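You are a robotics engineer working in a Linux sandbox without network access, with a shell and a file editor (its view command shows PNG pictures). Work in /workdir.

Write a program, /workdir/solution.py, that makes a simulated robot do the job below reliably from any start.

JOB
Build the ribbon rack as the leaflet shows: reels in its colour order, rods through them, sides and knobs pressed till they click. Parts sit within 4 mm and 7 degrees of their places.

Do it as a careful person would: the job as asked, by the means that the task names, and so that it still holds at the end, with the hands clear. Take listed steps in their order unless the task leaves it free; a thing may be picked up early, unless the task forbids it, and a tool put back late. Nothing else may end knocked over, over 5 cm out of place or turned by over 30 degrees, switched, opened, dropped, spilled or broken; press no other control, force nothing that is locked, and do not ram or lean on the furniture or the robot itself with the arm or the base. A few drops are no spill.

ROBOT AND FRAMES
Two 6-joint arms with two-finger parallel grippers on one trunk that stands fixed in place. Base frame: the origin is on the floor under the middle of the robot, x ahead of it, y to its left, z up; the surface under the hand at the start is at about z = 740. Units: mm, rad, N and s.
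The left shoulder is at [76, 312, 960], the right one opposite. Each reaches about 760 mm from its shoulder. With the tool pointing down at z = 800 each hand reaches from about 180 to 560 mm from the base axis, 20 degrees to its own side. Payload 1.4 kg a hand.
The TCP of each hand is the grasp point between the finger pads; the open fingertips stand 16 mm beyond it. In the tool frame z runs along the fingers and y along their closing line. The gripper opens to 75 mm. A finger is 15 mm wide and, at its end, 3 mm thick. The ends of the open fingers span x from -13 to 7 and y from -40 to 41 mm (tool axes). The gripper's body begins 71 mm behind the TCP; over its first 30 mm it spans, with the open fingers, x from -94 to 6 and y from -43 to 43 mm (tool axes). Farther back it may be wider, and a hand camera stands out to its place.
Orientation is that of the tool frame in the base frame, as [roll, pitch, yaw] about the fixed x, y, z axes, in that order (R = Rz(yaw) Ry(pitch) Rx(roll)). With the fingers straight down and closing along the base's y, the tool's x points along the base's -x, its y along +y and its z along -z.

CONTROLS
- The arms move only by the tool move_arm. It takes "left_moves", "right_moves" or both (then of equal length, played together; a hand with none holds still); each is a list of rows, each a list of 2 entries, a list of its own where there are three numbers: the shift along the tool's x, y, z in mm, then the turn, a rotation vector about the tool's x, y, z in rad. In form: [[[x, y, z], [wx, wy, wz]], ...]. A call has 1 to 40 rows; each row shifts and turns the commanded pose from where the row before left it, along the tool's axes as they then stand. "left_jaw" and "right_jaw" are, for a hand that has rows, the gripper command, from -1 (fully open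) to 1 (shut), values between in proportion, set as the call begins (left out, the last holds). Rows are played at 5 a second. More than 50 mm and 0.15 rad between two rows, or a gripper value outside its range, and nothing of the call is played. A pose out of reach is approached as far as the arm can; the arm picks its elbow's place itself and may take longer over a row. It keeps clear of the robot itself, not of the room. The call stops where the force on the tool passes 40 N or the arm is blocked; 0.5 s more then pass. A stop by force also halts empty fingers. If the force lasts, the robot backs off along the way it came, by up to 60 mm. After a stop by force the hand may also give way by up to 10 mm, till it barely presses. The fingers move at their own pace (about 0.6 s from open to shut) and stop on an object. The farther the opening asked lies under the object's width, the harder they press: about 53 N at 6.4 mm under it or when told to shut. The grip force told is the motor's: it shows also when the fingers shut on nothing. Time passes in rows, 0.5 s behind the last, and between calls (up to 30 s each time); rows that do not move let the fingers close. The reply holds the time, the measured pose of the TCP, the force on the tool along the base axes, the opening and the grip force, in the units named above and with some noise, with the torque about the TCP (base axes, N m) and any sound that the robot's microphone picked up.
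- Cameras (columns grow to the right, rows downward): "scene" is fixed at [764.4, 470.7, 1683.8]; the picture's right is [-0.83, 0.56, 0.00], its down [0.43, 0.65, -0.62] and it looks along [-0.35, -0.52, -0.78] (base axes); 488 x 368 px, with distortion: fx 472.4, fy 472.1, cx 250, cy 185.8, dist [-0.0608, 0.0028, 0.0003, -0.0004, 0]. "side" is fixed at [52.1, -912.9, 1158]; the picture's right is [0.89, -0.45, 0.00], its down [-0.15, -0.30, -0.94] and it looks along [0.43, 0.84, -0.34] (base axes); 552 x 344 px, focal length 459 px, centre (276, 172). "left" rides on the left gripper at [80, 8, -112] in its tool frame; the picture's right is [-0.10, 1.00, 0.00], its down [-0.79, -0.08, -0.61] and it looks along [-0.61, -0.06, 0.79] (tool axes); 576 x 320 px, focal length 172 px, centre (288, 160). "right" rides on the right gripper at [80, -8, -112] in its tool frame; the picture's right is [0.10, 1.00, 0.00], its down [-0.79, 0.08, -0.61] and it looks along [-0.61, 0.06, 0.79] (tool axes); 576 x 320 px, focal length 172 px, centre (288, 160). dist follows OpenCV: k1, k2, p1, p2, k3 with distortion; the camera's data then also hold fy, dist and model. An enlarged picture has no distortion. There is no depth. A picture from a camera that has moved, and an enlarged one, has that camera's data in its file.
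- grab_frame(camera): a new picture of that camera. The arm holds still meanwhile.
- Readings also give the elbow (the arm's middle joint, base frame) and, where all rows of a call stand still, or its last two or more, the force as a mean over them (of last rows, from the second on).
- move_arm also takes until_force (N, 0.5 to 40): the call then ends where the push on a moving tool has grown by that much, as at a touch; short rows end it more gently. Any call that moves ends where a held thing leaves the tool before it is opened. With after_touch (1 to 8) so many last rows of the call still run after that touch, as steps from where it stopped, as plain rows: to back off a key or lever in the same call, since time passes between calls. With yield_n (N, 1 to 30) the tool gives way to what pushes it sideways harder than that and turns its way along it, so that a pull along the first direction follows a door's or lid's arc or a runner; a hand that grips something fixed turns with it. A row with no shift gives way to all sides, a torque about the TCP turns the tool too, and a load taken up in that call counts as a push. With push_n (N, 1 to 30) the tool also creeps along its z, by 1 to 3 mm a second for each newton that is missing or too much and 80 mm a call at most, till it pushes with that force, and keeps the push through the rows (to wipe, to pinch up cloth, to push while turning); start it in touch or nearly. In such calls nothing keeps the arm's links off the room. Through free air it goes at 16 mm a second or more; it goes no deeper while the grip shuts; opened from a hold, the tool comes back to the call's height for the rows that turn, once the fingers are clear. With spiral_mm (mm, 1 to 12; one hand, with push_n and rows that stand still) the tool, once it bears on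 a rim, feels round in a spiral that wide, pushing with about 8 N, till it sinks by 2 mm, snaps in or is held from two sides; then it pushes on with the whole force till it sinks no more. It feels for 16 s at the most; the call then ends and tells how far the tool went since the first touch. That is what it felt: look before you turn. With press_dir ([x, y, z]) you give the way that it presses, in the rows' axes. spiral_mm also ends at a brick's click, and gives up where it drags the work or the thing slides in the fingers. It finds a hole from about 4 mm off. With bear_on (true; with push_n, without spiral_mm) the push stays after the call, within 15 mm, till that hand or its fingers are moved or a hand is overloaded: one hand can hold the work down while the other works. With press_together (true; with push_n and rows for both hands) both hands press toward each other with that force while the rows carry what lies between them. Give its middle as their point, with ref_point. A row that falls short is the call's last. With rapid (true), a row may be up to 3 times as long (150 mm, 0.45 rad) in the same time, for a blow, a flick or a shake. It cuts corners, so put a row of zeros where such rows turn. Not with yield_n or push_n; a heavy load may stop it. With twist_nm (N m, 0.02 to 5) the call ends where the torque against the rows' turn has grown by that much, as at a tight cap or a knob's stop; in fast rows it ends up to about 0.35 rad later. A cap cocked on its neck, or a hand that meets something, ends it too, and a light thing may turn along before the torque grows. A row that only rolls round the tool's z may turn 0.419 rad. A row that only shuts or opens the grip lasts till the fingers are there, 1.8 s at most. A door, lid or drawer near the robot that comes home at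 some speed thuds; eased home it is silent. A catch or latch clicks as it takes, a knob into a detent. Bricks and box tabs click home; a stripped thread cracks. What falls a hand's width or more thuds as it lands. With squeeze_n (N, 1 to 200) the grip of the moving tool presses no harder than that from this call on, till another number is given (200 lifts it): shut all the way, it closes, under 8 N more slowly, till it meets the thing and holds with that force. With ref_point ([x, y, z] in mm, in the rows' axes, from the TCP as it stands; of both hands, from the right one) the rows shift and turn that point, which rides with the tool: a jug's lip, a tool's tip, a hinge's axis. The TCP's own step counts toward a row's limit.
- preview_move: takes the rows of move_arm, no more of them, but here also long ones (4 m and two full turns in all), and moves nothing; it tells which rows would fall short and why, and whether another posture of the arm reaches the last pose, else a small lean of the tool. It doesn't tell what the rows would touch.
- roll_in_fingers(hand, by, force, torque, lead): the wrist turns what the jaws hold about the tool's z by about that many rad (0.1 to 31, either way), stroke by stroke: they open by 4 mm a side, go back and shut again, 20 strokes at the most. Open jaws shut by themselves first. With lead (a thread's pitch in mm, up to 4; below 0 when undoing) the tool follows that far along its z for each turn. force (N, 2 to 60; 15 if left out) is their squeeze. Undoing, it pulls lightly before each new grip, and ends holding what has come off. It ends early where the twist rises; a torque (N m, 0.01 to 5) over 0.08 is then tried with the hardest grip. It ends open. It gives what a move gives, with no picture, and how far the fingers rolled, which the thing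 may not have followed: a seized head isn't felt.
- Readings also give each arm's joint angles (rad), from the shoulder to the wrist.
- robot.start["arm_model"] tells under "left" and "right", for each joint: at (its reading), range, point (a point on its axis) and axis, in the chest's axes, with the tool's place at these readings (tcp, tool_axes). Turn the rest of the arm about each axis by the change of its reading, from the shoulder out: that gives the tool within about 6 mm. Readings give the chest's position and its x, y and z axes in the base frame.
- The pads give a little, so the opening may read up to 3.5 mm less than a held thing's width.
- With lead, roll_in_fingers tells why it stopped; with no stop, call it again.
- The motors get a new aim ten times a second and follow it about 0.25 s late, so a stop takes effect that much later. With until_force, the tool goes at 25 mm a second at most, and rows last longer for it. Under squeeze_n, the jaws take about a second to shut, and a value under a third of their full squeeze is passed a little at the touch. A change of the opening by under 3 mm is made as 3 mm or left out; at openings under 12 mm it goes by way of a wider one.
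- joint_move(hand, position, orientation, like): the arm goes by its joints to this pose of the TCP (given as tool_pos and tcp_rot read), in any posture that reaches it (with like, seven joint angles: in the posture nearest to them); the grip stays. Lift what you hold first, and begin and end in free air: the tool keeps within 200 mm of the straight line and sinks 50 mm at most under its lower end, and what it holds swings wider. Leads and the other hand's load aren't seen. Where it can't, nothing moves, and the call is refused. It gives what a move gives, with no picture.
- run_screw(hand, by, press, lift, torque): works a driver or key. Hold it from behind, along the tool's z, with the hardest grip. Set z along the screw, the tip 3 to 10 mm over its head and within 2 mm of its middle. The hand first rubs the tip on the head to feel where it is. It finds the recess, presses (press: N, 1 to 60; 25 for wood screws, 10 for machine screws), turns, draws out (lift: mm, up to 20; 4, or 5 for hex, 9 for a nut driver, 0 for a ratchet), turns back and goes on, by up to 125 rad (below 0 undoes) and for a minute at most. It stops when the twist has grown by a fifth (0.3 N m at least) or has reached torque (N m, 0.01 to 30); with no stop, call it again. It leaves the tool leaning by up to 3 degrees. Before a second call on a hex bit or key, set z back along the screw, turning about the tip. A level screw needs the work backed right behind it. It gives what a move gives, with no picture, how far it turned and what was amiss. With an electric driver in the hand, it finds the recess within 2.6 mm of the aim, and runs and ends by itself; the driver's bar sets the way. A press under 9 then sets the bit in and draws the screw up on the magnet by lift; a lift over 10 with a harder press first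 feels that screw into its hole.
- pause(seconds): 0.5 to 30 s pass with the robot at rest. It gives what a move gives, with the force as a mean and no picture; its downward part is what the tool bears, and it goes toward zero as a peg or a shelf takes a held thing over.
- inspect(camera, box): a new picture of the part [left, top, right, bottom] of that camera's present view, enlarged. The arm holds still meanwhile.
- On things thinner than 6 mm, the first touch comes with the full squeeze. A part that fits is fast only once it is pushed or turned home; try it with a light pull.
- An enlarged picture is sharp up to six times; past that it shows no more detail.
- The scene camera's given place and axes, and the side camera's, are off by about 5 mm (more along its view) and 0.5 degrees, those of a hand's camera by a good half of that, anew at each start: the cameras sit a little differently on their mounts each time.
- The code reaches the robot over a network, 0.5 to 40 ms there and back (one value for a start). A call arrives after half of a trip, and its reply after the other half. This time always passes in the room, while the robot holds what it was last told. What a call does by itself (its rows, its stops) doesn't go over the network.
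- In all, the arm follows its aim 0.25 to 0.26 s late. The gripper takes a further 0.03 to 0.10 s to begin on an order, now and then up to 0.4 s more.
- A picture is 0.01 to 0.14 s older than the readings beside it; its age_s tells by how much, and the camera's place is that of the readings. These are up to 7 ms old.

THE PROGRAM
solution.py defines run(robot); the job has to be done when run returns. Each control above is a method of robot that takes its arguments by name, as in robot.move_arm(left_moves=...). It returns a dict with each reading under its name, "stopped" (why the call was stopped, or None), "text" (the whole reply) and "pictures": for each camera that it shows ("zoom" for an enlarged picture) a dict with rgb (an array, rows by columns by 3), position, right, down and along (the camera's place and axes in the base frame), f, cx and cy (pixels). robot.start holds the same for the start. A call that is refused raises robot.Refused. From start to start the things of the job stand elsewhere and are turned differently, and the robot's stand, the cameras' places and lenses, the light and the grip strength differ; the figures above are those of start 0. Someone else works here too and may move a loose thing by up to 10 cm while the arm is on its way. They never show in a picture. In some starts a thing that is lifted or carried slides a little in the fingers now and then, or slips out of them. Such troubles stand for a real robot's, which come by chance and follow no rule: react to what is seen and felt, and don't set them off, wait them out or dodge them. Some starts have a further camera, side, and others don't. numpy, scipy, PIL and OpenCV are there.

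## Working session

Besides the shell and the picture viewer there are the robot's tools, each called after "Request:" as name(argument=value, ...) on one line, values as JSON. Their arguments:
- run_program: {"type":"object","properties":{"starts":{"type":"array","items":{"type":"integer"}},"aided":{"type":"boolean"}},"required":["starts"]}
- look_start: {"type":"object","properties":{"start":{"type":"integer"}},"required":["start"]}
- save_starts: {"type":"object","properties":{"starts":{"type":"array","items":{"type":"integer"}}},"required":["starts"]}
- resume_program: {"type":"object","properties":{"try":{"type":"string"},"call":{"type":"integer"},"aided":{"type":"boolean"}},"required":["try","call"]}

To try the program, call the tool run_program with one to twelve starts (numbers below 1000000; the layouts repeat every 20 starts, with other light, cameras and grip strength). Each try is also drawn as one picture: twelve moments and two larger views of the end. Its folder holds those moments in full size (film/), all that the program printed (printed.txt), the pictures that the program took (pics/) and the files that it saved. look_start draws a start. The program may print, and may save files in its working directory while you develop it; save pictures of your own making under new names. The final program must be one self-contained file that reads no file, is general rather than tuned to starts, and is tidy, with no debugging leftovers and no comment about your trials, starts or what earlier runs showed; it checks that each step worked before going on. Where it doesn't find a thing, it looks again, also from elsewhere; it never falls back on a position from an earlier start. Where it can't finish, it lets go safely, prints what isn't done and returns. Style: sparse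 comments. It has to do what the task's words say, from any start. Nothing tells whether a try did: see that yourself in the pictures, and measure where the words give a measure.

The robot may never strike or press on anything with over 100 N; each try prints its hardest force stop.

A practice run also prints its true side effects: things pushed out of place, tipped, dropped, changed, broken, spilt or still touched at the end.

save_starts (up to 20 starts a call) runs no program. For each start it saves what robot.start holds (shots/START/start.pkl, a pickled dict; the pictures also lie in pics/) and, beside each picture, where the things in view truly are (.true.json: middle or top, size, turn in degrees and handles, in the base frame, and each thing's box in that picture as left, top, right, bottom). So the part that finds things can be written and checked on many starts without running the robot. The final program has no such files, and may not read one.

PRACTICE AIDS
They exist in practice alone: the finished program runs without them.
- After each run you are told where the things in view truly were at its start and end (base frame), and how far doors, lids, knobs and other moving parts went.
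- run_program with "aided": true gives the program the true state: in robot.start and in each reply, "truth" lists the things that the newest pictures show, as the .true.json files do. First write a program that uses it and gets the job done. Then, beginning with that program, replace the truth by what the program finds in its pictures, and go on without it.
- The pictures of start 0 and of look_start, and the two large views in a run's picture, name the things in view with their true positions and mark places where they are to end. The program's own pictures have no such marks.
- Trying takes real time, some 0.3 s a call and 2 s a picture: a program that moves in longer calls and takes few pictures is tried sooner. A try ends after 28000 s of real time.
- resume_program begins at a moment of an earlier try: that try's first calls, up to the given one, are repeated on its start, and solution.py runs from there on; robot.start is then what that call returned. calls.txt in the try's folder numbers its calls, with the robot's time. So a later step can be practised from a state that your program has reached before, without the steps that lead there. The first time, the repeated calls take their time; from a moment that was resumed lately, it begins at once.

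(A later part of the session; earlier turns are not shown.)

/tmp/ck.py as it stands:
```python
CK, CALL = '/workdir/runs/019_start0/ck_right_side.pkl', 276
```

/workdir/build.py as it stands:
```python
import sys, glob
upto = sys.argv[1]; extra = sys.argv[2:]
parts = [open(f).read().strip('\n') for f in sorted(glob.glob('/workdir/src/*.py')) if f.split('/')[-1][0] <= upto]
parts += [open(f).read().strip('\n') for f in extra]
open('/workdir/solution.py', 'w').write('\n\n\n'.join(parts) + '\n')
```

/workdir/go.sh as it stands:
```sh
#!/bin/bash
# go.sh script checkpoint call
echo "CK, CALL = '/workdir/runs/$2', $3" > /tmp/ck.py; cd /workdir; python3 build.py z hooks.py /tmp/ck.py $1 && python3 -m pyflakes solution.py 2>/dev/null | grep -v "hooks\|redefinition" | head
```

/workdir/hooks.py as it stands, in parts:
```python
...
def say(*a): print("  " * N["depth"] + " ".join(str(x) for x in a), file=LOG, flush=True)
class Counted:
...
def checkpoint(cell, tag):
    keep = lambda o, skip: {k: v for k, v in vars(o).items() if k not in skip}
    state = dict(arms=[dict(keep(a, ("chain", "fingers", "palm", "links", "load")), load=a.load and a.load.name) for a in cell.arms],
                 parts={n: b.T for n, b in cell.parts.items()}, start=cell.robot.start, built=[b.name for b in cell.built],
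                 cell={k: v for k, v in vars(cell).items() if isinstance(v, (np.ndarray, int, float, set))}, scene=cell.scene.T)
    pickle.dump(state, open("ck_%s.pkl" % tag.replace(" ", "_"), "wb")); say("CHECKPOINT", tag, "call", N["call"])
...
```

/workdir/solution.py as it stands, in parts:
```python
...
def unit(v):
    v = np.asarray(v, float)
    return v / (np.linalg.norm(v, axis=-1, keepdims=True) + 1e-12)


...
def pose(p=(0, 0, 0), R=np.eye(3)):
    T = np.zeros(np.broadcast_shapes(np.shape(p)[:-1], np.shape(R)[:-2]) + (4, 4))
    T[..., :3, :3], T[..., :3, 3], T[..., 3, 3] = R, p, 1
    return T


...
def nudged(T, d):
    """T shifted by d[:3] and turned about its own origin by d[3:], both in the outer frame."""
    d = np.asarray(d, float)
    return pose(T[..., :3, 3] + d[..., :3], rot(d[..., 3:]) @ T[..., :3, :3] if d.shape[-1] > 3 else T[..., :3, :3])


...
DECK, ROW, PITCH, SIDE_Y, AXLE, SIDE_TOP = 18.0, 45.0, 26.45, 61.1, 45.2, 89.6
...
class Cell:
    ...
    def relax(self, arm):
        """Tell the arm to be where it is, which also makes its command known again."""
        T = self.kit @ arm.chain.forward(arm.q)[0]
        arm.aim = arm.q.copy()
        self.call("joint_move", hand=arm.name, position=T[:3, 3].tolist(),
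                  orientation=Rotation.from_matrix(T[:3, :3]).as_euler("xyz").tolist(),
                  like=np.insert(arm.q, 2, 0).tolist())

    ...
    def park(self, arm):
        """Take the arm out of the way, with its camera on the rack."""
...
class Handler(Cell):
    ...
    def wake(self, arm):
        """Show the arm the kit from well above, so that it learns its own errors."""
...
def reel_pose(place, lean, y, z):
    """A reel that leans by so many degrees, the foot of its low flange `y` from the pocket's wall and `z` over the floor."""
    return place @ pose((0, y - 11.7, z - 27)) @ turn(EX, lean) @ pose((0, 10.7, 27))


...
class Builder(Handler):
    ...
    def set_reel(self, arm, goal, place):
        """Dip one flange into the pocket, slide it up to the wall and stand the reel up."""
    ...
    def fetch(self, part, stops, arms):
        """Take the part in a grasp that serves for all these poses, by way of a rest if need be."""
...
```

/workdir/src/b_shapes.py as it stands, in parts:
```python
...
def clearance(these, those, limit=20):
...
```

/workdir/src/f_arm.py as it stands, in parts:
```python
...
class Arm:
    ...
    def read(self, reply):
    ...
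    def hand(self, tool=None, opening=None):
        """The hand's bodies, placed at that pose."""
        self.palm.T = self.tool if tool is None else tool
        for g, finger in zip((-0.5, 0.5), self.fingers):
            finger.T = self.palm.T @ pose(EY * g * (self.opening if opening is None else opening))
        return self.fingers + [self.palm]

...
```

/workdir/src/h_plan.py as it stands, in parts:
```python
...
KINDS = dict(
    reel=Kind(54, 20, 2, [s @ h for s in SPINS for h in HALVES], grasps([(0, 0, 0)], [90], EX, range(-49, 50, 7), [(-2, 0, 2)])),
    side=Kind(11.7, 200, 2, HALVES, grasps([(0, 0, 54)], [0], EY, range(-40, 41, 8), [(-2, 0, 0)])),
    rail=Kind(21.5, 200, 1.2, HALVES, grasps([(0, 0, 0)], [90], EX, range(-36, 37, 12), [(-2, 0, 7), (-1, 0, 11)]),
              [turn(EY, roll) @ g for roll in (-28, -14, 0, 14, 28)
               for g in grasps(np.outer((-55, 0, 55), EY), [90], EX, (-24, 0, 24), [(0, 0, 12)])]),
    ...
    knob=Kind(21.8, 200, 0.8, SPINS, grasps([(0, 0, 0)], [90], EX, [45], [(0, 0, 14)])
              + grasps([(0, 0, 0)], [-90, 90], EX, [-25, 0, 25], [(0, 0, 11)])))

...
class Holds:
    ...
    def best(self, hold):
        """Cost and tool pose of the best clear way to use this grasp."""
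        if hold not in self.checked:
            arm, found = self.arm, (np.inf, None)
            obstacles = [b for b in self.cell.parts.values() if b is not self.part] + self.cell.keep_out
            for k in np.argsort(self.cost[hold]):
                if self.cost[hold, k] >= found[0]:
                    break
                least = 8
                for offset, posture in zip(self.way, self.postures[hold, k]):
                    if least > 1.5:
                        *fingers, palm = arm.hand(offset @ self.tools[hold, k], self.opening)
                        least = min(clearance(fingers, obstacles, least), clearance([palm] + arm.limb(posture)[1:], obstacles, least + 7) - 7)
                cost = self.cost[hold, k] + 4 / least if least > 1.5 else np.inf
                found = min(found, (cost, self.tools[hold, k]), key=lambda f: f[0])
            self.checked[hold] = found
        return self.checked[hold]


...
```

```bash
cd /workdir; cat runs/021_start0/log.txt | cut -c1-200 | sed 's/  */ /g' | grep -v "^ glide x1 miss" | head -150
```

```text
#277 pick left left rod
 look l p1 ag 0.80 d1.5 | left rod 0.89 at [-32.1 305.1 19.0] r [ 0.0 90.0]
 truth-est [ 1.1 -0.1 0.0] yaw -90.0 tilt 90
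 look l p2 ag 0.63 d1.2 | left rod 0.88 at [-31.4 305.3 19.0] r [ -0.0 -89.7]
 truth-est [ 0.4 -0.7 0.1] yaw -90.0 tilt 90
 settle x1 miss [-1.4 0.8 -1.3] [ 0.5 -0.0 -0.0]
 jaws l 20.5
 look l p3 ag 0.61 d0.4 | left rod 0.67 at [-31.8 305.8 18.9] r [ -0.0 -89.6]
 truth-est [ 0.8 -1.3 0.1] yaw -90.0 tilt 90
look r p4 ag 0.81 d1.8
#288 set_rod left
 look l p5 ag 0.68 d2.2 | left rod 0.75 at [ 47.6 241.5 68.2] r [ 0.6 -0.0] tip [47.1 93.5 66.6] slip 0.1
 truth-est [ 0.9 -2.3 -0.6] yaw 179.0 tilt 91
 look l p6 ag 0.65 d1.6 | left rod 0.61 at [ 47.1 226.7 47.3] r [0.4 0.6] tip [48.2 78.8 46.5] slip 0.2
 truth-est [-0.3 -0.4 -0.0] yaw 180.0 tilt 90
 settle x1 miss [-0.8 0.5 0.0] [ 0.1 -0.1 0.1]
 look l p7 ag 0.65 d0.4 | left rod 0.64 at [ 44.2 220.6 45.9] r [-0.2 -0.4] tip [42.7 72.7 46.4] slip -0.4
 truth-est [-0.2 -0.2 -0.2] yaw 180.0 tilt 90
 look l p8 ag 0.66 d1.5 | left rod 0.69 at [ 45.4 212.5 44.3] r [0.3 0.5] tip [46.3 64.5 43.6] slip -0.4
 truth-est [ 0.5 -0.1 -0.1] yaw -180.0 tilt 91
 look l p9 ag 0.64 d2.4 | left rod 0.61 at [ 42.9 223.7 43.6] r [-0.1 -0.1] tip [42.4 75.7 44.1] slip -0.0
 truth-est [-0.4 -0.2 0.0] yaw -180.0 tilt 90
 settle x3 miss [-0.3 -0.0 -0.8] [-0.4 0.0 -0.0]
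 look l p10 ag 0.66 d1.0 | left rod 0.66 at [ 45.5 220.4 47.1] r [-0.2 0.2] tip [45.5 72.4 47.8] slip 0.1
 truth-est [-0.1 0.1 -0.5] yaw -180.0 tilt 90
 look l p11 ag 0.66 d1.3 | left rod 0.65 at [ 45.0 210.7 46.9] r [0.5 0.6] tip [45.9 62.7 45.7] slip -0.1
 truth-est [ 0.0 -0.1 -0.5] yaw -179.0 tilt 91
 look l p12 ag 0.67 d0.7 | left rod 0.72 at [ 44.1 188.9 45.4] r [0.4 0.2] tip [44.1 40.9 44.4] slip -0.0
 truth-est [ 0.1 -0.5 -0.1] yaw -180.0 tilt 91
 look l p13 ag 0.69 d0.4 | left rod 0.74 at [ 44.9 166.7 46.2] r [0.6 0.4] tip [45.5 18.7 44.8] slip 0.0
 truth-est [-0.1 -0.1 0.3] yaw -179.0 tilt 90
 look l p14 ag 0.69 d0.4 | left rod 0.70 at [ 44.0 144.7 45.5] r [0.6 0.4] tip [44.7 -3.3 44.0] slip 0.0
 truth-est [0.7 0.0 0.1] yaw -179.0 tilt 90
 look l p15 ag 0.69 d0.4 | left rod 0.56 at [ 44.6 122.9 44.6] r [0.5 0.4] tip [ 45.3 -25.1 43.6] slip 0.0
 truth-est [ 0.0 -0.1 0.8] yaw -179.0 tilt 90
 look l p16 ag 0.69 d0.4 | left rod 0.74 at [ 45.0 100.8 45.7] r [0.4 0.2] tip [ 45.2 -47.2 44.9] slip -0.0
 truth-est [ 0.8 -0.1 0.6] yaw -179.0 tilt 90
 look l p17 ag 0.69 d0.3 | left rod 0.78 at [44.1 94.8 45.8] r [0.5 0.6] tip [ 45.3 -53.1 44.6] slip -0.0
 truth-est [ 0.2 -0.2 0.7] yaw -179.0 tilt 90
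 look l p18 ag 0.68 d0.5 | left rod 0.88 at [44.3 90.1 45.8] r [0.3 0.4] tip [ 45.1 -57.9 45.2] slip -0.0
 truth-est [ 0.2 -0.4 0.5] yaw -179.0 tilt 90
 look l p19 ag 0.66 d0.4 | left rod 0.72 at [44.6 82.9 45.6] r [0.6 0.4] tip [ 45.2 -65.1 44.1] slip -0.0
 truth-est [-0.0 -0.3 1.0] yaw -179.0 tilt 90
 look l p20 ag 0.62 d0.7 | left rod 0.29 at [44.8 67.8 45.3] r [0.6 0.4] tip [ 45.4 -80.1 44.0] slip -0.0
 truth-est [-0.3 -0.4 0.3] yaw -179.0 tilt 90
CHECKPOINT left rod call 340
#341 pick right right rod
 look r p21 ag 0.65 d2.3 | right rod 0.68 at [ -31.3 -304.8 19.0] r [ 0.0 89.9]
 truth-est [ 0.3 -0.2 0.0] yaw -90.0 tilt 90
 look r p22 ag 0.66 d0.4 | right rod 0.47 at [ -31.1 -304.7 19.0] r [ -0.0 -89.5]
 truth-est [ 0.1 -0.9 0.0] yaw -90.0 tilt 90
 jaws r 20.5
 look r p23 ag 0.64 d0.4 | right rod 0.36 at [ -31.1 -304.4 19.0] r [ -0.0 -90.0]
 truth-est [ 0.1 -0.6 0.1] yaw -90.0 tilt 90
#350 put_down right
 look r p24 ag 0.66 d1.6 | right rod 0.65 at [ -7.3 118.6 41.4] r [ 1.8 88.2] tip [140.6 118.4 36.8] slip -0.2
 truth-est [ 0.3 -0.6 0.5] yaw -91.0 tilt 92
 look r p25 ag 0.65 d0.8 | right rod 0.53 at [ -3.7 119.1 22.1] r [ -1.5 -88.5] tip [144.2 119.8 18.1] slip -0.3
 truth-est [-0.3 -0.6 0.5] yaw -90.0 tilt 92
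 settle x2 miss [-0.0 -0.4 -0.6] [ 0.2 -0.1 0.2]
 look r p26 ag 0.59 d0.4 | right rod 0.42 at [ -5.0 119.1 10.2] r [ -1.8 -88.2] tip [143.0 119.4 5.5] slip -0.6
 truth-est [-0.1 -0.5 -0.3] yaw -91.0 tilt 93
#361 pick left right rod
 look l p27 ag 0.62 d2.5 | right rod 0.72 at [ -5.4 118.6 10.3] r [ 1.8 88.2]
 truth-est [ 0.4 -0.4 -0.3] yaw -91.0 tilt 92
 look l p28 ag 0.58 d0.5 | right rod 0.91 at [ -3.8 118.7 10.4] r [ -1.8 -87.9]
 truth-est [-1.1 -2.0 -0.4] yaw -91.0 tilt 92
 settle x3 miss [-0.7 -0.3 -0.4] [ 0.0 -0.1 -0.0]
 jaws l 20.2
 look l p29 ag 0.52 d1.0 | right rod 0.85 at [ -3.4 118.4 10.4] r [ -1.8 -88.1]
 truth-est [-1.6 -0.2 -0.4] yaw -90.0 tilt 92
look r p30 ag 0.76 d1.0
#374 set_rod left
 look l p31 ag 0.64 d1.0 | right rod 0.46 at [-50.1 242.1 63.8] r [-0.4 0.3] tip [-49.2 94.1 64.9] slip -1.1
 truth-est [ 2.4 0.2 -1.4] yaw 180.0 tilt 91
 look l p32 ag 0.60 d2.2 | right rod 0.59 at [-42.0 231.7 46.4] r [1.5 0.5] tip [-40.6 83.8 42.7] slip 1.3
 truth-est [ 1.0 -1.2 -0.9] yaw 179.0 tilt 92
 settle x3 miss [ 0.9 -0.7 -0.7] [0.2 0.1 0.2]
 look l p33 ag 0.64 d0.3 | right rod 0.69 at [-43.9 219.2 44.9] r [1.2 0.4] tip [-42.8 71.3 41.9] slip 0.9
 truth-est [-0.9 -0.6 0.3] yaw 180.0 tilt 91
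 look l p34 ag 0.60 d1.1 | right rod 0.55 at [-45.4 214.0 42.7] r [1.2 1.4] tip [-41.8 66.1 39.8] slip -0.1
 truth-est [-2.6 -1.4 3.5] yaw -179.0 tilt 89
 look l p35 ag 0.61 d1.2 | right rod 0.60 at [-44.9 223.9 48.9] r [-1.3 -0.0] tip [-44.9 75.9 52.4] slip -1.2
 truth-est [-1.4 -0.4 2.4] yaw -179.0 tilt 87
 settle x1 miss [ 0.3 -0.1 -0.5] [-0.2 0.0 -0.0]
 look l p36 ag 0.59 d0.6 | right rod 0.40 at [-43.7 218.9 48.2] r [-0.2 -0.0] tip [-43.8 70.9 48.8] slip -0.1
 truth-est [-1.5 0.6 1.4] yaw 180.0 tilt 89
 look l p37 ag 0.60 d1.0 | right rod 0.57 at [-44.3 211.6 43.9] r [0.3 0.3] tip [-43.6 63.6 43.2] slip -0.3
 truth-est [-1.3 -0.2 1.3] yaw 180.0 tilt 89
 look l p38 ag 0.62 d0.3 | right rod 0.66 at [-44.4 189.4 44.6] r [0.5 0.2] tip [-43.8 41.4 43.4] slip -0.0
 truth-est [-1.1 0.3 0.8] yaw 180.0 tilt 90
 look l p39 ag 0.64 d0.4 | right rod 0.77 at [-44.2 167.1 44.7] r [ 0.6 -0.1] tip [-44.3 19.1 43.5] slip -0.0
 truth-est [-1.0 -0.2 1.7] yaw 180.0 tilt 90
 look l p40 ag 0.64 d0.4 | right rod 0.69 at [-44.6 145.2 44.5] r [0.4 0.0] tip [-44.4 -2.8 43.6] slip 0.0
 truth-est [-0.7 -0.2 1.8] yaw 180.0 tilt 90
 look l p41 ag 0.62 d0.3 | right rod 0.67 at [-44.8 121.8 44.5] r [0.3 0.0] tip [-44.7 -26.2 43.8] slip 0.0
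 truth-est [-0.4 0.1 0.7] yaw 180.0 tilt 89
 look l p42 ag 0.60 d0.6 | right rod 0.56 at [-44.2 99.6 45.3] r [ 0.4 -0.1] tip [-44.3 -48.4 44.3] slip 0.0
 truth-est [-0.9 0.1 1.1] yaw 180.0 tilt 90
 look l p43 ag 0.60 d0.5 | right rod 0.69 at [-44.9 91.7 45.3] r [ 0.3 -0.0] tip [-45.1 -56.3 44.6] slip 0.0
 truth-est [-1.0 -0.1 1.0] yaw -180.0 tilt 89
 look l p44 ag 0.61 d0.2 | right rod 0.65 at [-44.3 84.3 44.8] r [0.5 0.0] tip [-44.5 -63.6 43.7] slip -0.0
 truth-est [-0.6 -0.8 0.6] yaw 180.0 tilt 90
 look l p45 ag 0.58 d0.7 | right rod 0.55 at [-44.0 69.2 44.7] r [0.6 0.2] tip [-43.4 -78.8 43.3] slip 0.0
 truth-est [-0.2 -0.7 -0.1] yaw -180.0 tilt 90
 look l p46 ag 0.59 d0.3 | right rod 0.55 at [-44.0 69.3 44.8] r [0.7 0.2] tip [-43.4 -78.7 43.1] slip 0.0
 truth-est [-0.2 -0.8 -0.0] yaw -180.0 tilt 90
 look l p47 ag 0.58 d0.4 | right rod 0.50 at [-44.0 69.6 44.8] r [0.7 0.2] tip [-43.5 -78.4 43.1] slip 0.0
 truth-est [-0.1 -1.0 0.9] yaw -180.0 tilt 90
CHECKPOINT right rod call 429
#430 pick right right knob
 look r p48 ag 0.61 d1.8 | right knob 0.67 at [ 35.0 -200.3 10.8] r [-0.0 -0.7]
 truth-est [0.0 0.3 0.2] yaw 0.0 tilt 90
 look r p49 ag 0.68 d0.7 | right knob 0.79 at [ 35.1 -200.2 10.8] r [-0.0 -0.3]
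 truth-est [-0.1 0.2 0.2] yaw 0.0 tilt 90
 settle x1 miss [-0.2 0.7 -0.4] [ 0.2 -0.1 -0.1]
 jaws r 20.5
 look r p50 ag 0.64 d1.1 | right knob 0.57 at [ 35.3 -200.1 10.8] r [-0.0 -0.3]
 truth-est [-0.3 0.1 0.2] yaw 0.0 tilt 90
#440 set_knob right right rod left
 look r p51 ag 0.68 d0.4 | right knob 0.81 at [ -45.0 -123.6 65.5] r [-0.6 0.0] slip -0.7
 truth-est [ 0.6 0.2 -0.4] yaw 0.0 tilt 90
 look r p52 ag 0.69 d0.2 | right knob 0.61 at [ -47.1 -105.9 43.1] r [-2.3 0.1] slip -2.2
 truth-est [-0.2 -0.0 -0.0] yaw 3.0 tilt 91
 look l p53 ag 0.73 d1.0 | right rod 0.56 at [-45.4 68.6 45.3] r [0.1 0.2]
 truth-est [ 0.2 -0.6 -1.2] yaw -180.0 tilt 90
 look l p54 ag 0.62 d0.7 | right rod 0.46 at [-45.5 69.7 45.2] r [ 0.1 -0.2]
 truth-est [ 0.7 -1.7 -1.1] yaw -180.0 tilt 90
 jaws l 20.2
 look r p55 ag 0.68 d0.2 | right knob 0.58 at [ -48.9 -104.6 40.3] r [-1.5 0.1] slip 0.7
 truth-est [ 0.6 -0.2 0.8] yaw 3.0 tilt 91
 settle x4 miss [ 0.3 0.1 -0.3] [ 0.1 -0.1 0.1]
 look r p56 ag 0.70 d0.4 | right knob 0.69 at [-44.9 -96.8 44.8] r [1.3 0.6] slip 1.2
 truth-est [ 0.6 -0.2 1.2] yaw 10.0 tilt 92
 look r p57 ag 0.71 d0.3 | right knob 0.88 at [-43.1 -88.7 46.2] r [-0.5 0.8] slip 0.2
 truth-est [ 0.1 -0.1 0.9] yaw 2.0 tilt 90
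 look r p58 ag 0.73 d0.4 | right knob 0.00 at [-44.9 -79.1 44.8] r [-0.4 0.5] slip -0.0
 truth-est [ 0.2 -0.9 1.3] yaw 2.0 tilt 90
 #461 press
 push right F [ -7.2 -11.4 -0.0] at [-44.6 -75.9 57.5] left F [-5.3 15.5 1.8] at [-45.6 82.7 54.4]
 #463 move_arm heard: snap
 push right F [ -5.1 -15.2 0.9] at [-44.4 -73.8 57.6] left F [-3.6 20.2 2.9] at [-45.2 81.2 55.2]
 push right F [ 1.2 -0.0 -0.6] at [-44.3 -75.5 57.1] left F [0.9 2.4 2.1] at [-46.7 83.0 53.9]
 push right F [ 0.2 0.5 -1.5] at [-44.4 -76.2 57.0] left F [-0.9 1.4 0.9] at [-46.8 83.1 53.6]
 look r p59 ag 0.75 d1.0 | right knob 0.00 at [-44.6 -77.9 44.7] r [-0.1 0.3] slip -0.0
 truth-est [ 0.8 -1.0 1.3] yaw 3.0 tilt 90
CHECKPOINT right knob call 470
#471 pick left left knob
 look l p60 ag 0.74 d1.6 | left knob 0.93 at [ 35.1 199.6 10.8] r [-0.0 0.0]
 truth-est [-0.1 0.4 0.2] yaw 0.0 tilt 90
```

```bash
cd /workdir; cat runs/021_start0/log.txt | cut -c1-200 | sed 's/  */ /g' | tail -n +185 | tail -32
```

```text
 glide x1 miss [-0.6 1.7 -3.5] [-0.0 0.5 0.3]
CHECKPOINT right knob call 470
#471 pick left left knob
 look l p60 ag 0.74 d1.6 | left knob 0.93 at [ 35.1 199.6 10.8] r [-0.0 0.0]
 truth-est [-0.1 0.4 0.2] yaw 0.0 tilt 90
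 glide x1 miss [ 1.4 -2.4 2.0] [-0.1 -0.2 -0.4]
 look l p61 ag 0.73 d1.0 | left knob 0.83 at [ 35.0 199.9 10.8] r [-0.1 0.2]
 truth-est [-0.0 0.1 0.2] yaw 0.0 tilt 90
 glide x1 miss [ 0.2 -2.0 1.2] [-0.2 -0.2 -0.0]
 settle x3 miss [-1.1 -1.1 -1.1] [-0.2 0.2 -0.1]
 jaws l 28.1
 SNAG the grip on the left knob missed
Traceback (most recent call last):
 File "solution.py", line 1636, in run
 arm, goal = c.fetch(part, [place @ pose(p) for p in ((0, 0, 0), (0, -25, 0), (0, -45, 20))], c.arms[1:])
 ~~~~~~~^^^^^^^^^^^^^^^^^^^^^^^^^^^^^^^^^^^^^^^^^^^^^^^^^^^^^^^^^^^^^^^^^^^^^^^^^^^^^^^^^^^^^
 File "solution.py", line 1518, in fetch
 self.pick(arm, part, here)
 ~~~~~~~~~^^^^^^^^^^^^^^^^^
 File "solution.py", line 1550, in <lambda>
 old = getattr(cls, name); setattr(cls, name, lambda self, *a, **k: fn(old, self, *a, **k))
 ~~^^^^^^^^^^^^^^^^^^^^
 File "solution.py", line 1578, in f
 try: return old(self, *a, **k)
 ~~~^^^^^^^^^^^^^^^
 File "solution.py", line 1294, in pick
 self.grasp(arm, part)
 ~~~~~~~~~~^^^^^^^^^^^
 File "solution.py", line 1303, in grasp
 raise Snag(f"the grip on the {part.name} missed")
<run_path>.Snag: the grip on the left knob missed
```

View /workdir/runs/021_start0/film.png

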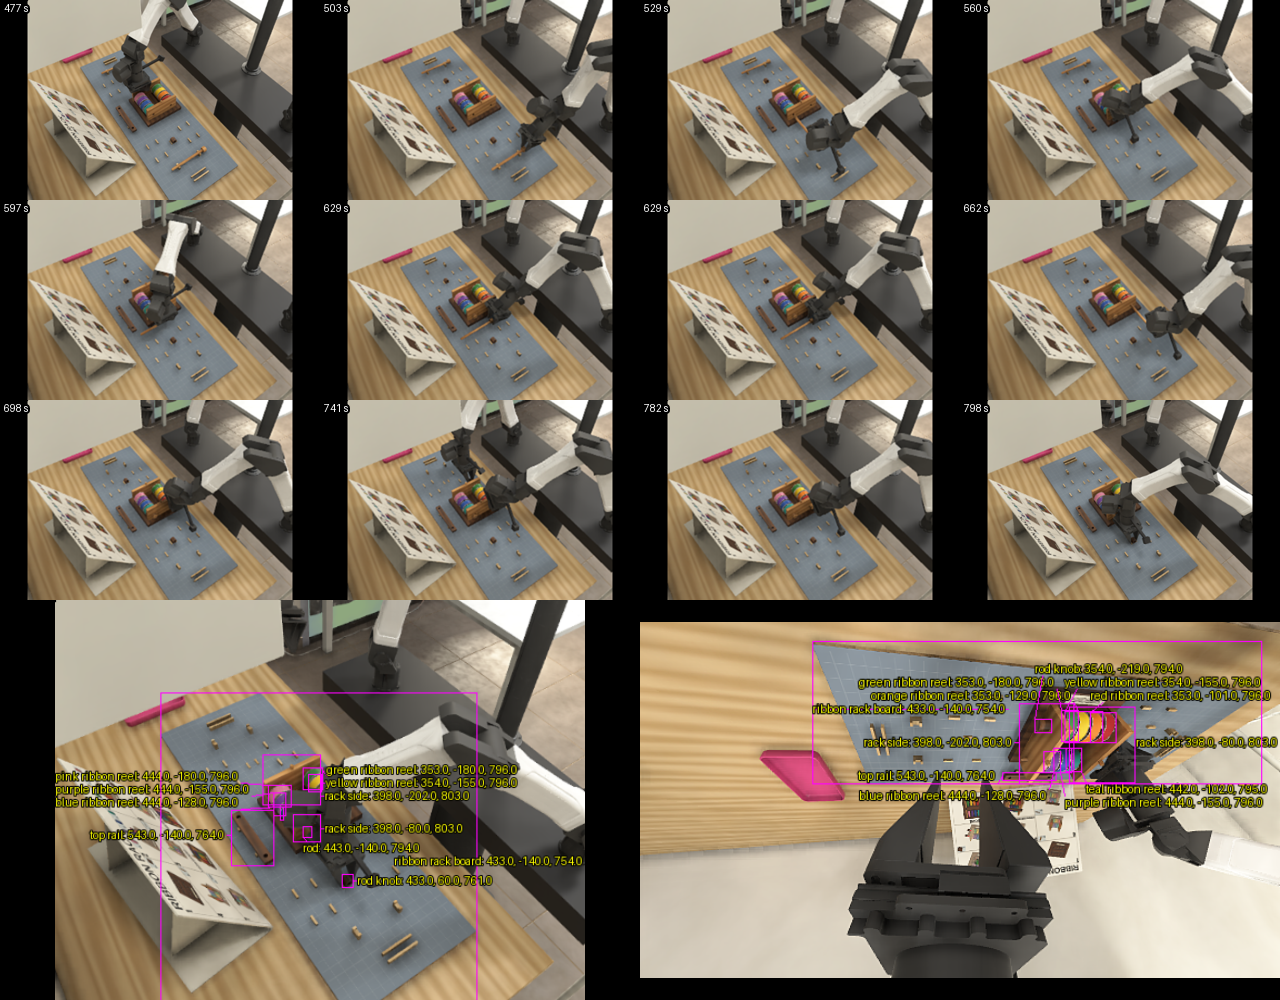

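```bash
cd /workdir; cat > ed.py <<'E'
def sub(f,a,b,n=1):
    f='/workdir/'+f; s=open(f).read(); assert s.count(a)==n,(f,a,s.count(a)); open(f,'w').write(s.replace(a,b))
E
python3 - <<'E'
from ed import sub
sub('src/h_plan.py','''                least = 8
''','''                least = clearance(arm.hand(self.tools[hold, k], KINDS[self.part.kind].width)[:2], obstacles, 7) + 1
''')
sub('src/h_plan.py','[-25, 0, 25], [(0, 0, 11)]','[-25, 0, 25], [(0, 0, 13)]')
E
./go.sh x9.py 021_start0/ck_right_knob.pkl 470
```

```text
(no output)
```

Request:
resume_program(try="021_start0", call=470, aided=true)

```text
start 0: the program ran to its end; ended at 965 s after 103 calls; force stops 0; side effects: none; picture: runs/022_start0/film.png
truly, at the start (base frame, mm): rod middle [433.0, 165.0, 769.0], turned -90.0 degrees; rod middle [433.0, -445.0, 769.0], turned -90.0 degrees; red ribbon reel middle [513.0, -305.0, 777.0], turned 180.0 degrees; orange ribbon reel middle [353.0, 25.0, 777.0], turned 180.0 degrees; yellow ribbon reel middle [513.0, 95.0, 777.0], turned 180.0 degrees; green ribbon reel middle [353.0, -375.0, 777.0], turned 180.0 degrees; teal ribbon reel middle [513.0, 25.0, 777.0], turned 180.0 degrees; blue ribbon reel middle [513.0, -375.0, 777.0], turned 180.0 degrees; purple ribbon reel middle [353.0, -305.0, 777.0], turned 180.0 degrees; pink ribbon reel middle [353.0, 95.0, 777.0], turned 180.0 degrees; top rail middle [543.0, -140.0, 764.0], turned -90.0 degrees; rack side middle [433.0, 235.0, 798.0], turned -90.0 degrees; rod knob middle [433.0, 60.0, 761.0], turned 0.0 degrees; rack side middle [433.0, -515.0, 798.0], turned -90.0 degrees; rod knob middle [433.0, -340.0, 761.0], turned 0.0 degrees; rack base middle [394.0, -140.0,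 763.0], turned -90.0 degrees
truly, at the end (base frame, mm): rod middle [444.0, -141.0, 794.0], turned -180.0 degrees; rod middle [354.0, -140.0, 794.0], turned -180.0 degrees; red ribbon reel middle [353.0, -101.0, 796.0], turned -2.0 degrees; orange ribbon reel middle [354.0, -130.0, 796.0], turned -180.0 degrees; yellow ribbon reel middle [353.0, -156.0, 795.0], turned 180.0 degrees; green ribbon reel middle [353.0, -181.0, 796.0], turned -179.0 degrees; teal ribbon reel middle [443.0, -103.0, 795.0], turned -180.0 degrees; blue ribbon reel middle [444.0, -128.0, 796.0], turned 180.0 degrees; purple ribbon reel middle [444.0, -155.0, 796.0], turned 0.0 degrees; pink ribbon reel middle [445.0, -181.0, 796.0], turned -180.0 degrees; top rail middle [399.0, -142.0, 846.0], turned 90.0 degrees; rack side middle [398.0, -81.0, 803.0], turned -90.0 degrees; rod knob middle [444.0, -220.0, 794.0], turned 0.0 degrees; rack side middle [399.0, -203.0, 803.0], turned -90.0 degrees; rod knob middle [354.0, -219.0, 794.0], turned 0.0 degrees; rack base middle [395.0, -142.0, 763.0], turned -90.0 degrees
took 557 {'move_arm': 517, 'grab_frame': 7, 'inspect': 13} 965.5 573
```

```bash
cd /workdir; cat > lg.sh <<'E'
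#!/bin/bash
cat /workdir/runs/$1/log.txt | cut -c1-${2:-190} | sed 's/  */ /g; s/\[ /[/g' | grep -v "^ glide x1 miss\|~~~\|\^\^\^"
E
chmod +x lg.sh; ./lg.sh 022_start0 | tail -70
```

```text
 truth-est [-0.5 -0.2 0.2] yaw 0.0 tilt 90
#483 put_down left
 look l p4 ag 0.70 d2.5 | left knob 0.79 at [-46.6 123.2 36.3] r [0.1 -45.2] slip -0.4
 truth-est [-0.5 -0.1 -0.5] yaw 136.0 tilt 90
 look l p5 ag 0.68 d0.6 | left knob 0.69 at [-45.1 120.0 23.6] r [-0.7 -44.9] slip 0.5
 truth-est [-0.1 -0.9 0.2] yaw 137.0 tilt 91
 look l p6 ag 0.69 d0.6 | left knob 0.69 at [-44.9 121.1 10.5] r [-0.7 -44.6] slip 0.4
 truth-est [-0.3 -1.2 0.3] yaw 136.0 tilt 90
#492 pick right left knob
 look r p7 ag 0.65 d1.5 | left knob 0.65 at [-46.0 120.7 10.7] r [-0.7 -44.0]
 truth-est [1.0 -0.7 0.3] yaw 135.0 tilt 90
 look r p8 ag 0.66 d1.4 | left knob 0.58 at [-44.9 120.0 10.6] r [-0.7 -45.2]
 truth-est [-0.1 -0.0 0.4] yaw 135.0 tilt 90
 settle x3 miss [-1.3 -0.5 -0.1] [-0.1 0.3 -0.1]
 jaws r 20.5
 look r p9 ag 0.68 d0.2 | left knob 0.57 at [-44.9 120.1 10.6] r [-0.7 -45.4]
 truth-est [-0.1 -0.1 0.4] yaw 135.0 tilt 90
#504 set_knob right left rod left
 look r p10 ag 0.60 d1.2 | left knob 0.63 at [44.1 -123.1 68.3] r [0.2 -0.4] slip -0.8
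 truth-est [1.4 0.4 0.7] yaw 2.0 tilt 90
 look r p11 ag 0.67 d0.8 | left knob 0.57 at [47.8 -106.4 45.2] r [-2.1 0.2] slip -2.1
 truth-est [0.4 -0.2 0.9] yaw 2.0 tilt 90
 look l p12 ag 0.74 d1.8 | left rod 0.50 at [44.8 68.5 45.3] r [0.1 0.3]
 truth-est [-0.2 -2.5 -1.2] yaw -179.0 tilt 90
 look l p13 ag 0.60 d0.2 | left rod 0.47 at [44.6 69.2 45.2] r [0.1 0.2]
 truth-est [0.1 -3.2 -1.1] yaw -179.0 tilt 90
 jaws l 20.5
 look r p14 ag 0.68 d0.3 | left knob 0.60 at [46.5 -105.4 43.3] r [-2.6 0.2] slip -0.4 | base 0.00 at [0.1 0.3 0.0] r [0.1 -0.0 0.3]
 truth-est [-0.2 -0.1 0.8] yaw 1.0 tilt 90
 settle x6 miss [0.1 -0.3 0.4] [-0.2 0.0 0.1]
 look r p15 ag 0.69 d0.4 | left knob 0.83 at [45.5 -96.7 45.8] r [0.3 0.4] slip 0.5
 truth-est [-0.2 -0.5 1.3] yaw 13.0 tilt 93
 look r p16 ag 0.70 d0.4 | left knob 0.89 at [45.3 -88.6 44.7] r [-0.5 0.2] slip 0.1
 truth-est [0.0 -0.5 1.4] yaw 9.0 tilt 92
 look r p17 ag 0.74 d0.6 | left knob 0.00 at [45.4 -80.8 44.6] r [-0.6 0.0] slip 0.0
 truth-est [-0.1 -0.3 1.5] yaw 8.0 tilt 92
 #527 press
 push right F [7.1 -10.3 -2.8] at [46.0 -76.5 59.2] left F [-8.0 15.5 2.8] at [45.8 81.3 56.2]
 #529 move_arm heard: snap
 push right F [4.7 -15.5 -2.9] at [45.8 -73.8 59.3] left F [-5.1 20.0 2.6] at [45.6 79.7 56.9]
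 push right F [2.4 -0.6 -1.0] at [45.9 -75.7 58.6] left F [-4.3 3.0 0.6] at [44.2 81.3 55.8]
 push right F [-0.3 0.4 -0.7] at [46.3 -77.8 58.5] left F [-3.2 2.1 0.3] at [44.3 81.5 55.8]
 look r p18 ag 0.73 d0.4 | left knob 0.00 at [45.6 -79.4 44.3] r [-0.4 -0.3] slip 0.0
 truth-est [-0.2 -0.5 1.7] yaw 7.0 tilt 91
CHECKPOINT left knob call 536
#537 pick right rail
 look r p19 ag 0.59 d0.8 | rail 0.49 at [145.2 0.6 14.0] r [0.1 0.0 0.1]
 truth-est [-0.2 -0.6 0.0] yaw -90.0 tilt 0
 look r p20 ag 0.68 d1.0 | rail 0.54 at [145.5 -0.1 14.0] r [-0.0 0.0 -0.2]
 truth-est [-0.5 0.1 -0.0] yaw -90.0 tilt 0
 settle x3 miss [0.9 0.1 1.1] [0.1 0.1 -0.2]
 jaws r 21.1
 look r p21 ag 0.72 d0.5 | rail 0.57 at [147.2 0.0 14.0] r [0.1 0.0 -0.7]
 truth-est [-0.2 -0.0 -0.0] yaw -90.0 tilt 0
look l p22 ag 0.84 d1.5
#550 set_rail right
 look r p23 ag 0.70 d0.9 | rail 0.79 at [-1.6 1.1 132.4] r [-0.3 0.3 0.2] slip 0.4
 truth-est [0.1 0.4 -0.4] yaw 90.0 tilt 0
 look r p24 ag 0.73 d0.8 | rail 0.82 at [-4.1 1.3 114.7] r [0.4 -19.4 0.4] slip -0.1
 truth-est [-0.1 0.0 0.3] yaw 91.0 tilt 21
 settle x1 miss [-0.3 0.1 -1.0] [0.1 0.3 -0.2]
 look r p25 ag 0.72 d0.5 | rail 0.72 at [-4.1 0.0 105.6] r [-0.5 -20.0 0.5] slip -0.2
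 truth-est [0.0 0.2 0.3] yaw 90.0 tilt 21
 look r p26 ag 0.72 d0.5 | rail 0.73 at [-1.9 0.1 104.1] r [-0.4 -19.8 0.5] slip -0.0
 truth-est [-0.1 0.1 -0.1] yaw 90.0 tilt 21
 look r p27 ag 0.70 d0.6 | rail 0.71 at [0.6 0.5 99.2] r [-0.1 -0.1 0.1] slip 0.1
 truth-est [0.2 -0.2 -0.2] yaw 90.0 tilt 2
 look r p28 ag 0.68 d1.1 | rail 0.66 at [0.2 0.0 96.3] r [-0.0 0.2 0.4] slip -0.1
 truth-est [0.4 0.4 -0.4] yaw 90.0 tilt 1
CHECKPOINT rail call 572
```

View /workdir/runs/022_start0/film.png

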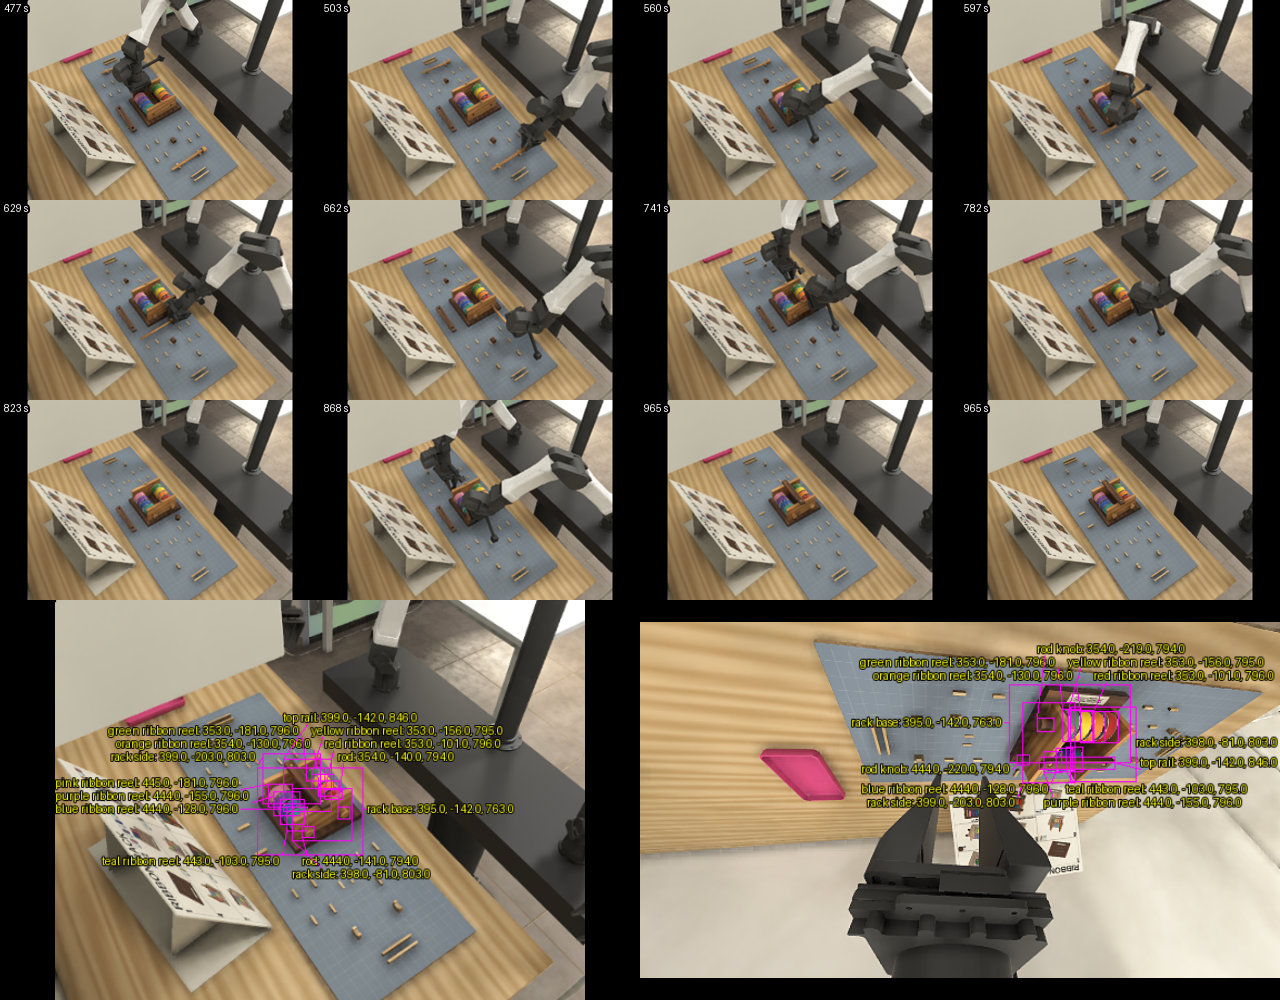

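```bash
cd /workdir; for d in runs/0*; do echo $d $(stat -c %y $d/calls.txt | cut -c9-19) $(tail -1 $d/calls.txt | cut -c1-30) $(grep -h took $d/printed.txt | cut -c1-80); done; nproc
```

```text
runs/002_start12 01 00:00:00 9 0.3 s inspect
runs/003_start10 01 00:00:00 2 0.1 s inspect
runs/003_start14 01 00:00:00 2 0.0 s inspect
runs/003_start17 01 00:00:00 2 0.1 s inspect
runs/003_start19 01 00:00:00 2 0.1 s inspect
runs/003_start27 01 00:00:00 2 0.1 s inspect
runs/003_start44 01 00:00:00 2 0.1 s inspect
runs/004_start0 01 00:00:00 17 1.3 s inspect
runs/004_start12 01 00:00:00 17 1.6 s inspect
runs/004_start6 01 00:00:00 17 1.9 s inspect
runs/005_start1 01 00:00:00 96 71.1 s grab_frame
runs/005_start8 01 00:00:00 96 71.5 s grab_frame
runs/006_start0 01 00:00:00 106 88.0 s grab_frame
runs/007_start0 01 00:00:00 84 71.2 s move_arm
runs/007_start1 01 00:00:00 84 70.3 s move_arm
runs/008_start2 01 00:00:00 269 219.6 s move_arm
runs/009_start2 01 00:00:00 132 106.5 s move_arm
runs/010_start2 01 00:00:00 29 44.6 s move_arm
runs/011_start2 01 00:00:00 72 121.4 s move_arm
runs/012_start0 01 00:00:00 55 86.4 s inspect took 139
runs/013_start0 01 00:00:00 210 379.9 s move_arm took 457 {'move_arm': 401, 'grab_frame': 8, 'inspect': 20} 379.9 210
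runs/014_start0 01 00:00:00 266 505.7 s move_arm took 306 {'move_arm': 284, 'grab_frame': 4, 'inspect': 2, 'joint_move': 9} 505.7
runs/015_start0 01 00:00:00 210 379.9 s move_arm print("took", round(time.time() - t0), {k: round(v) for k, v in SPENT.items(
runs/016_start0 01 00:00:00 224 400.6 s joint_move took 37 {'move_arm': 34, 'grab_frame': 1, 'inspect': 1, 'joint_move': 1} 400.6 2
runs/017_start0 01 00:00:00 250 425.0 s joint_move took 153 {'move_arm': 128, 'grab_frame': 4, 'inspect': 11, 'joint_move': 4} 425.
runs/018_start0 01 00:00:00 264 465.4 s inspect took 219 {'move_arm': 190, 'grab_frame': 6, 'inspect': 13} 465.3 264
runs/019_start0 01 00:00:00 314 549.6 s pause took 287 {'move_arm': 231, 'grab_frame': 5, 'inspect': 20, 'pause': 8} 549.6 314
runs/020_start0 01 00:00:00 370 609.9 s move_arm took 299 {'move_arm': 221, 'grab_frame': 1, 'inspect': 46} 609.9 370
runs/021_start0 01 00:00:00 481 797.8 s move_arm took 875 {'move_arm': 720, 'grab_frame': 6, 'inspect': 90} 797.8 481
runs/022_start0 01 00:00:00 573 965.5 s move_arm took 557 {'move_arm': 517, 'grab_frame': 7, 'inspect': 13} 965.5 573
2
```

```bash
cd /workdir; cat x7.py; cat > x10.py <<'E'
def run(robot):
    t0 = time.time()
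    try:
        c = Builder(Counted(robot))
        for a in c.arms: c.relax(a)
        for a in c.arms: c.park(a)
        for a in c.arms: c.wake(a)
        checkpoint(c, "awake")
        for k, n in enumerate(["teal", "blue"]):
            part, place = c.parts[n], pose((ROW, (1.5 - k) * PITCH, AXLE))
            arm, goal = c.fetch(part, [place, reel_pose(place, 14, 2, 8), nudged(reel_pose(place, 14, 1, 15), 40 * unit((0, -0.25, 1)))], c.arms)
            c.set_reel(arm, goal, place); part.T = c.base.T @ place; c.built.append(part); checkpoint(c, n)
    except Exception: say(traceback.format_exc()); print("FAIL")
    print("took", round(t0) % 100000, round(time.time() - t0), {k: round(v) for k, v in SPENT.items()}, N.get("t"), N["call"])
E
python3 build.py z hooks.py x10.py; python3 -m pyflakes solution.py | head -5
```

```text
def run(robot):
    c = restore(Counted(robot), "/workdir/runs/012_start0/ck_awake.pkl"); t0 = time.time(); N["call"] = 23
    try:
        for x, row in ((45, "teal blue purple pink"), (-45, "red orange yellow green")):
            for i, n in enumerate(row.split()):
                part, place = c.parts[n], pose((x, (1.5 - i) * PITCH, AXLE))
                arm, A, B, T = plan_carry(c, part, c.base.T @ place, [np.zeros(6), (0, -3, 8, 0.25, 0, 0), (0, -14, 55, 0.25, 0, 0)])
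                c.park(c.other(arm)); c.pick(arm, part, A); c.set_reel(arm, B, place)
                checkpoint(c, n)
        for a in c.arms: c.park(a)
        checkpoint(c, "reels")
    except Exception: traceback.print_exc(); say(traceback.format_exc())
    print("took", round(time.time() - t0), {k: round(v) for k, v in SPENT.items()}, N["t"], N["call"])
python3.13: No module named pyflakes
```

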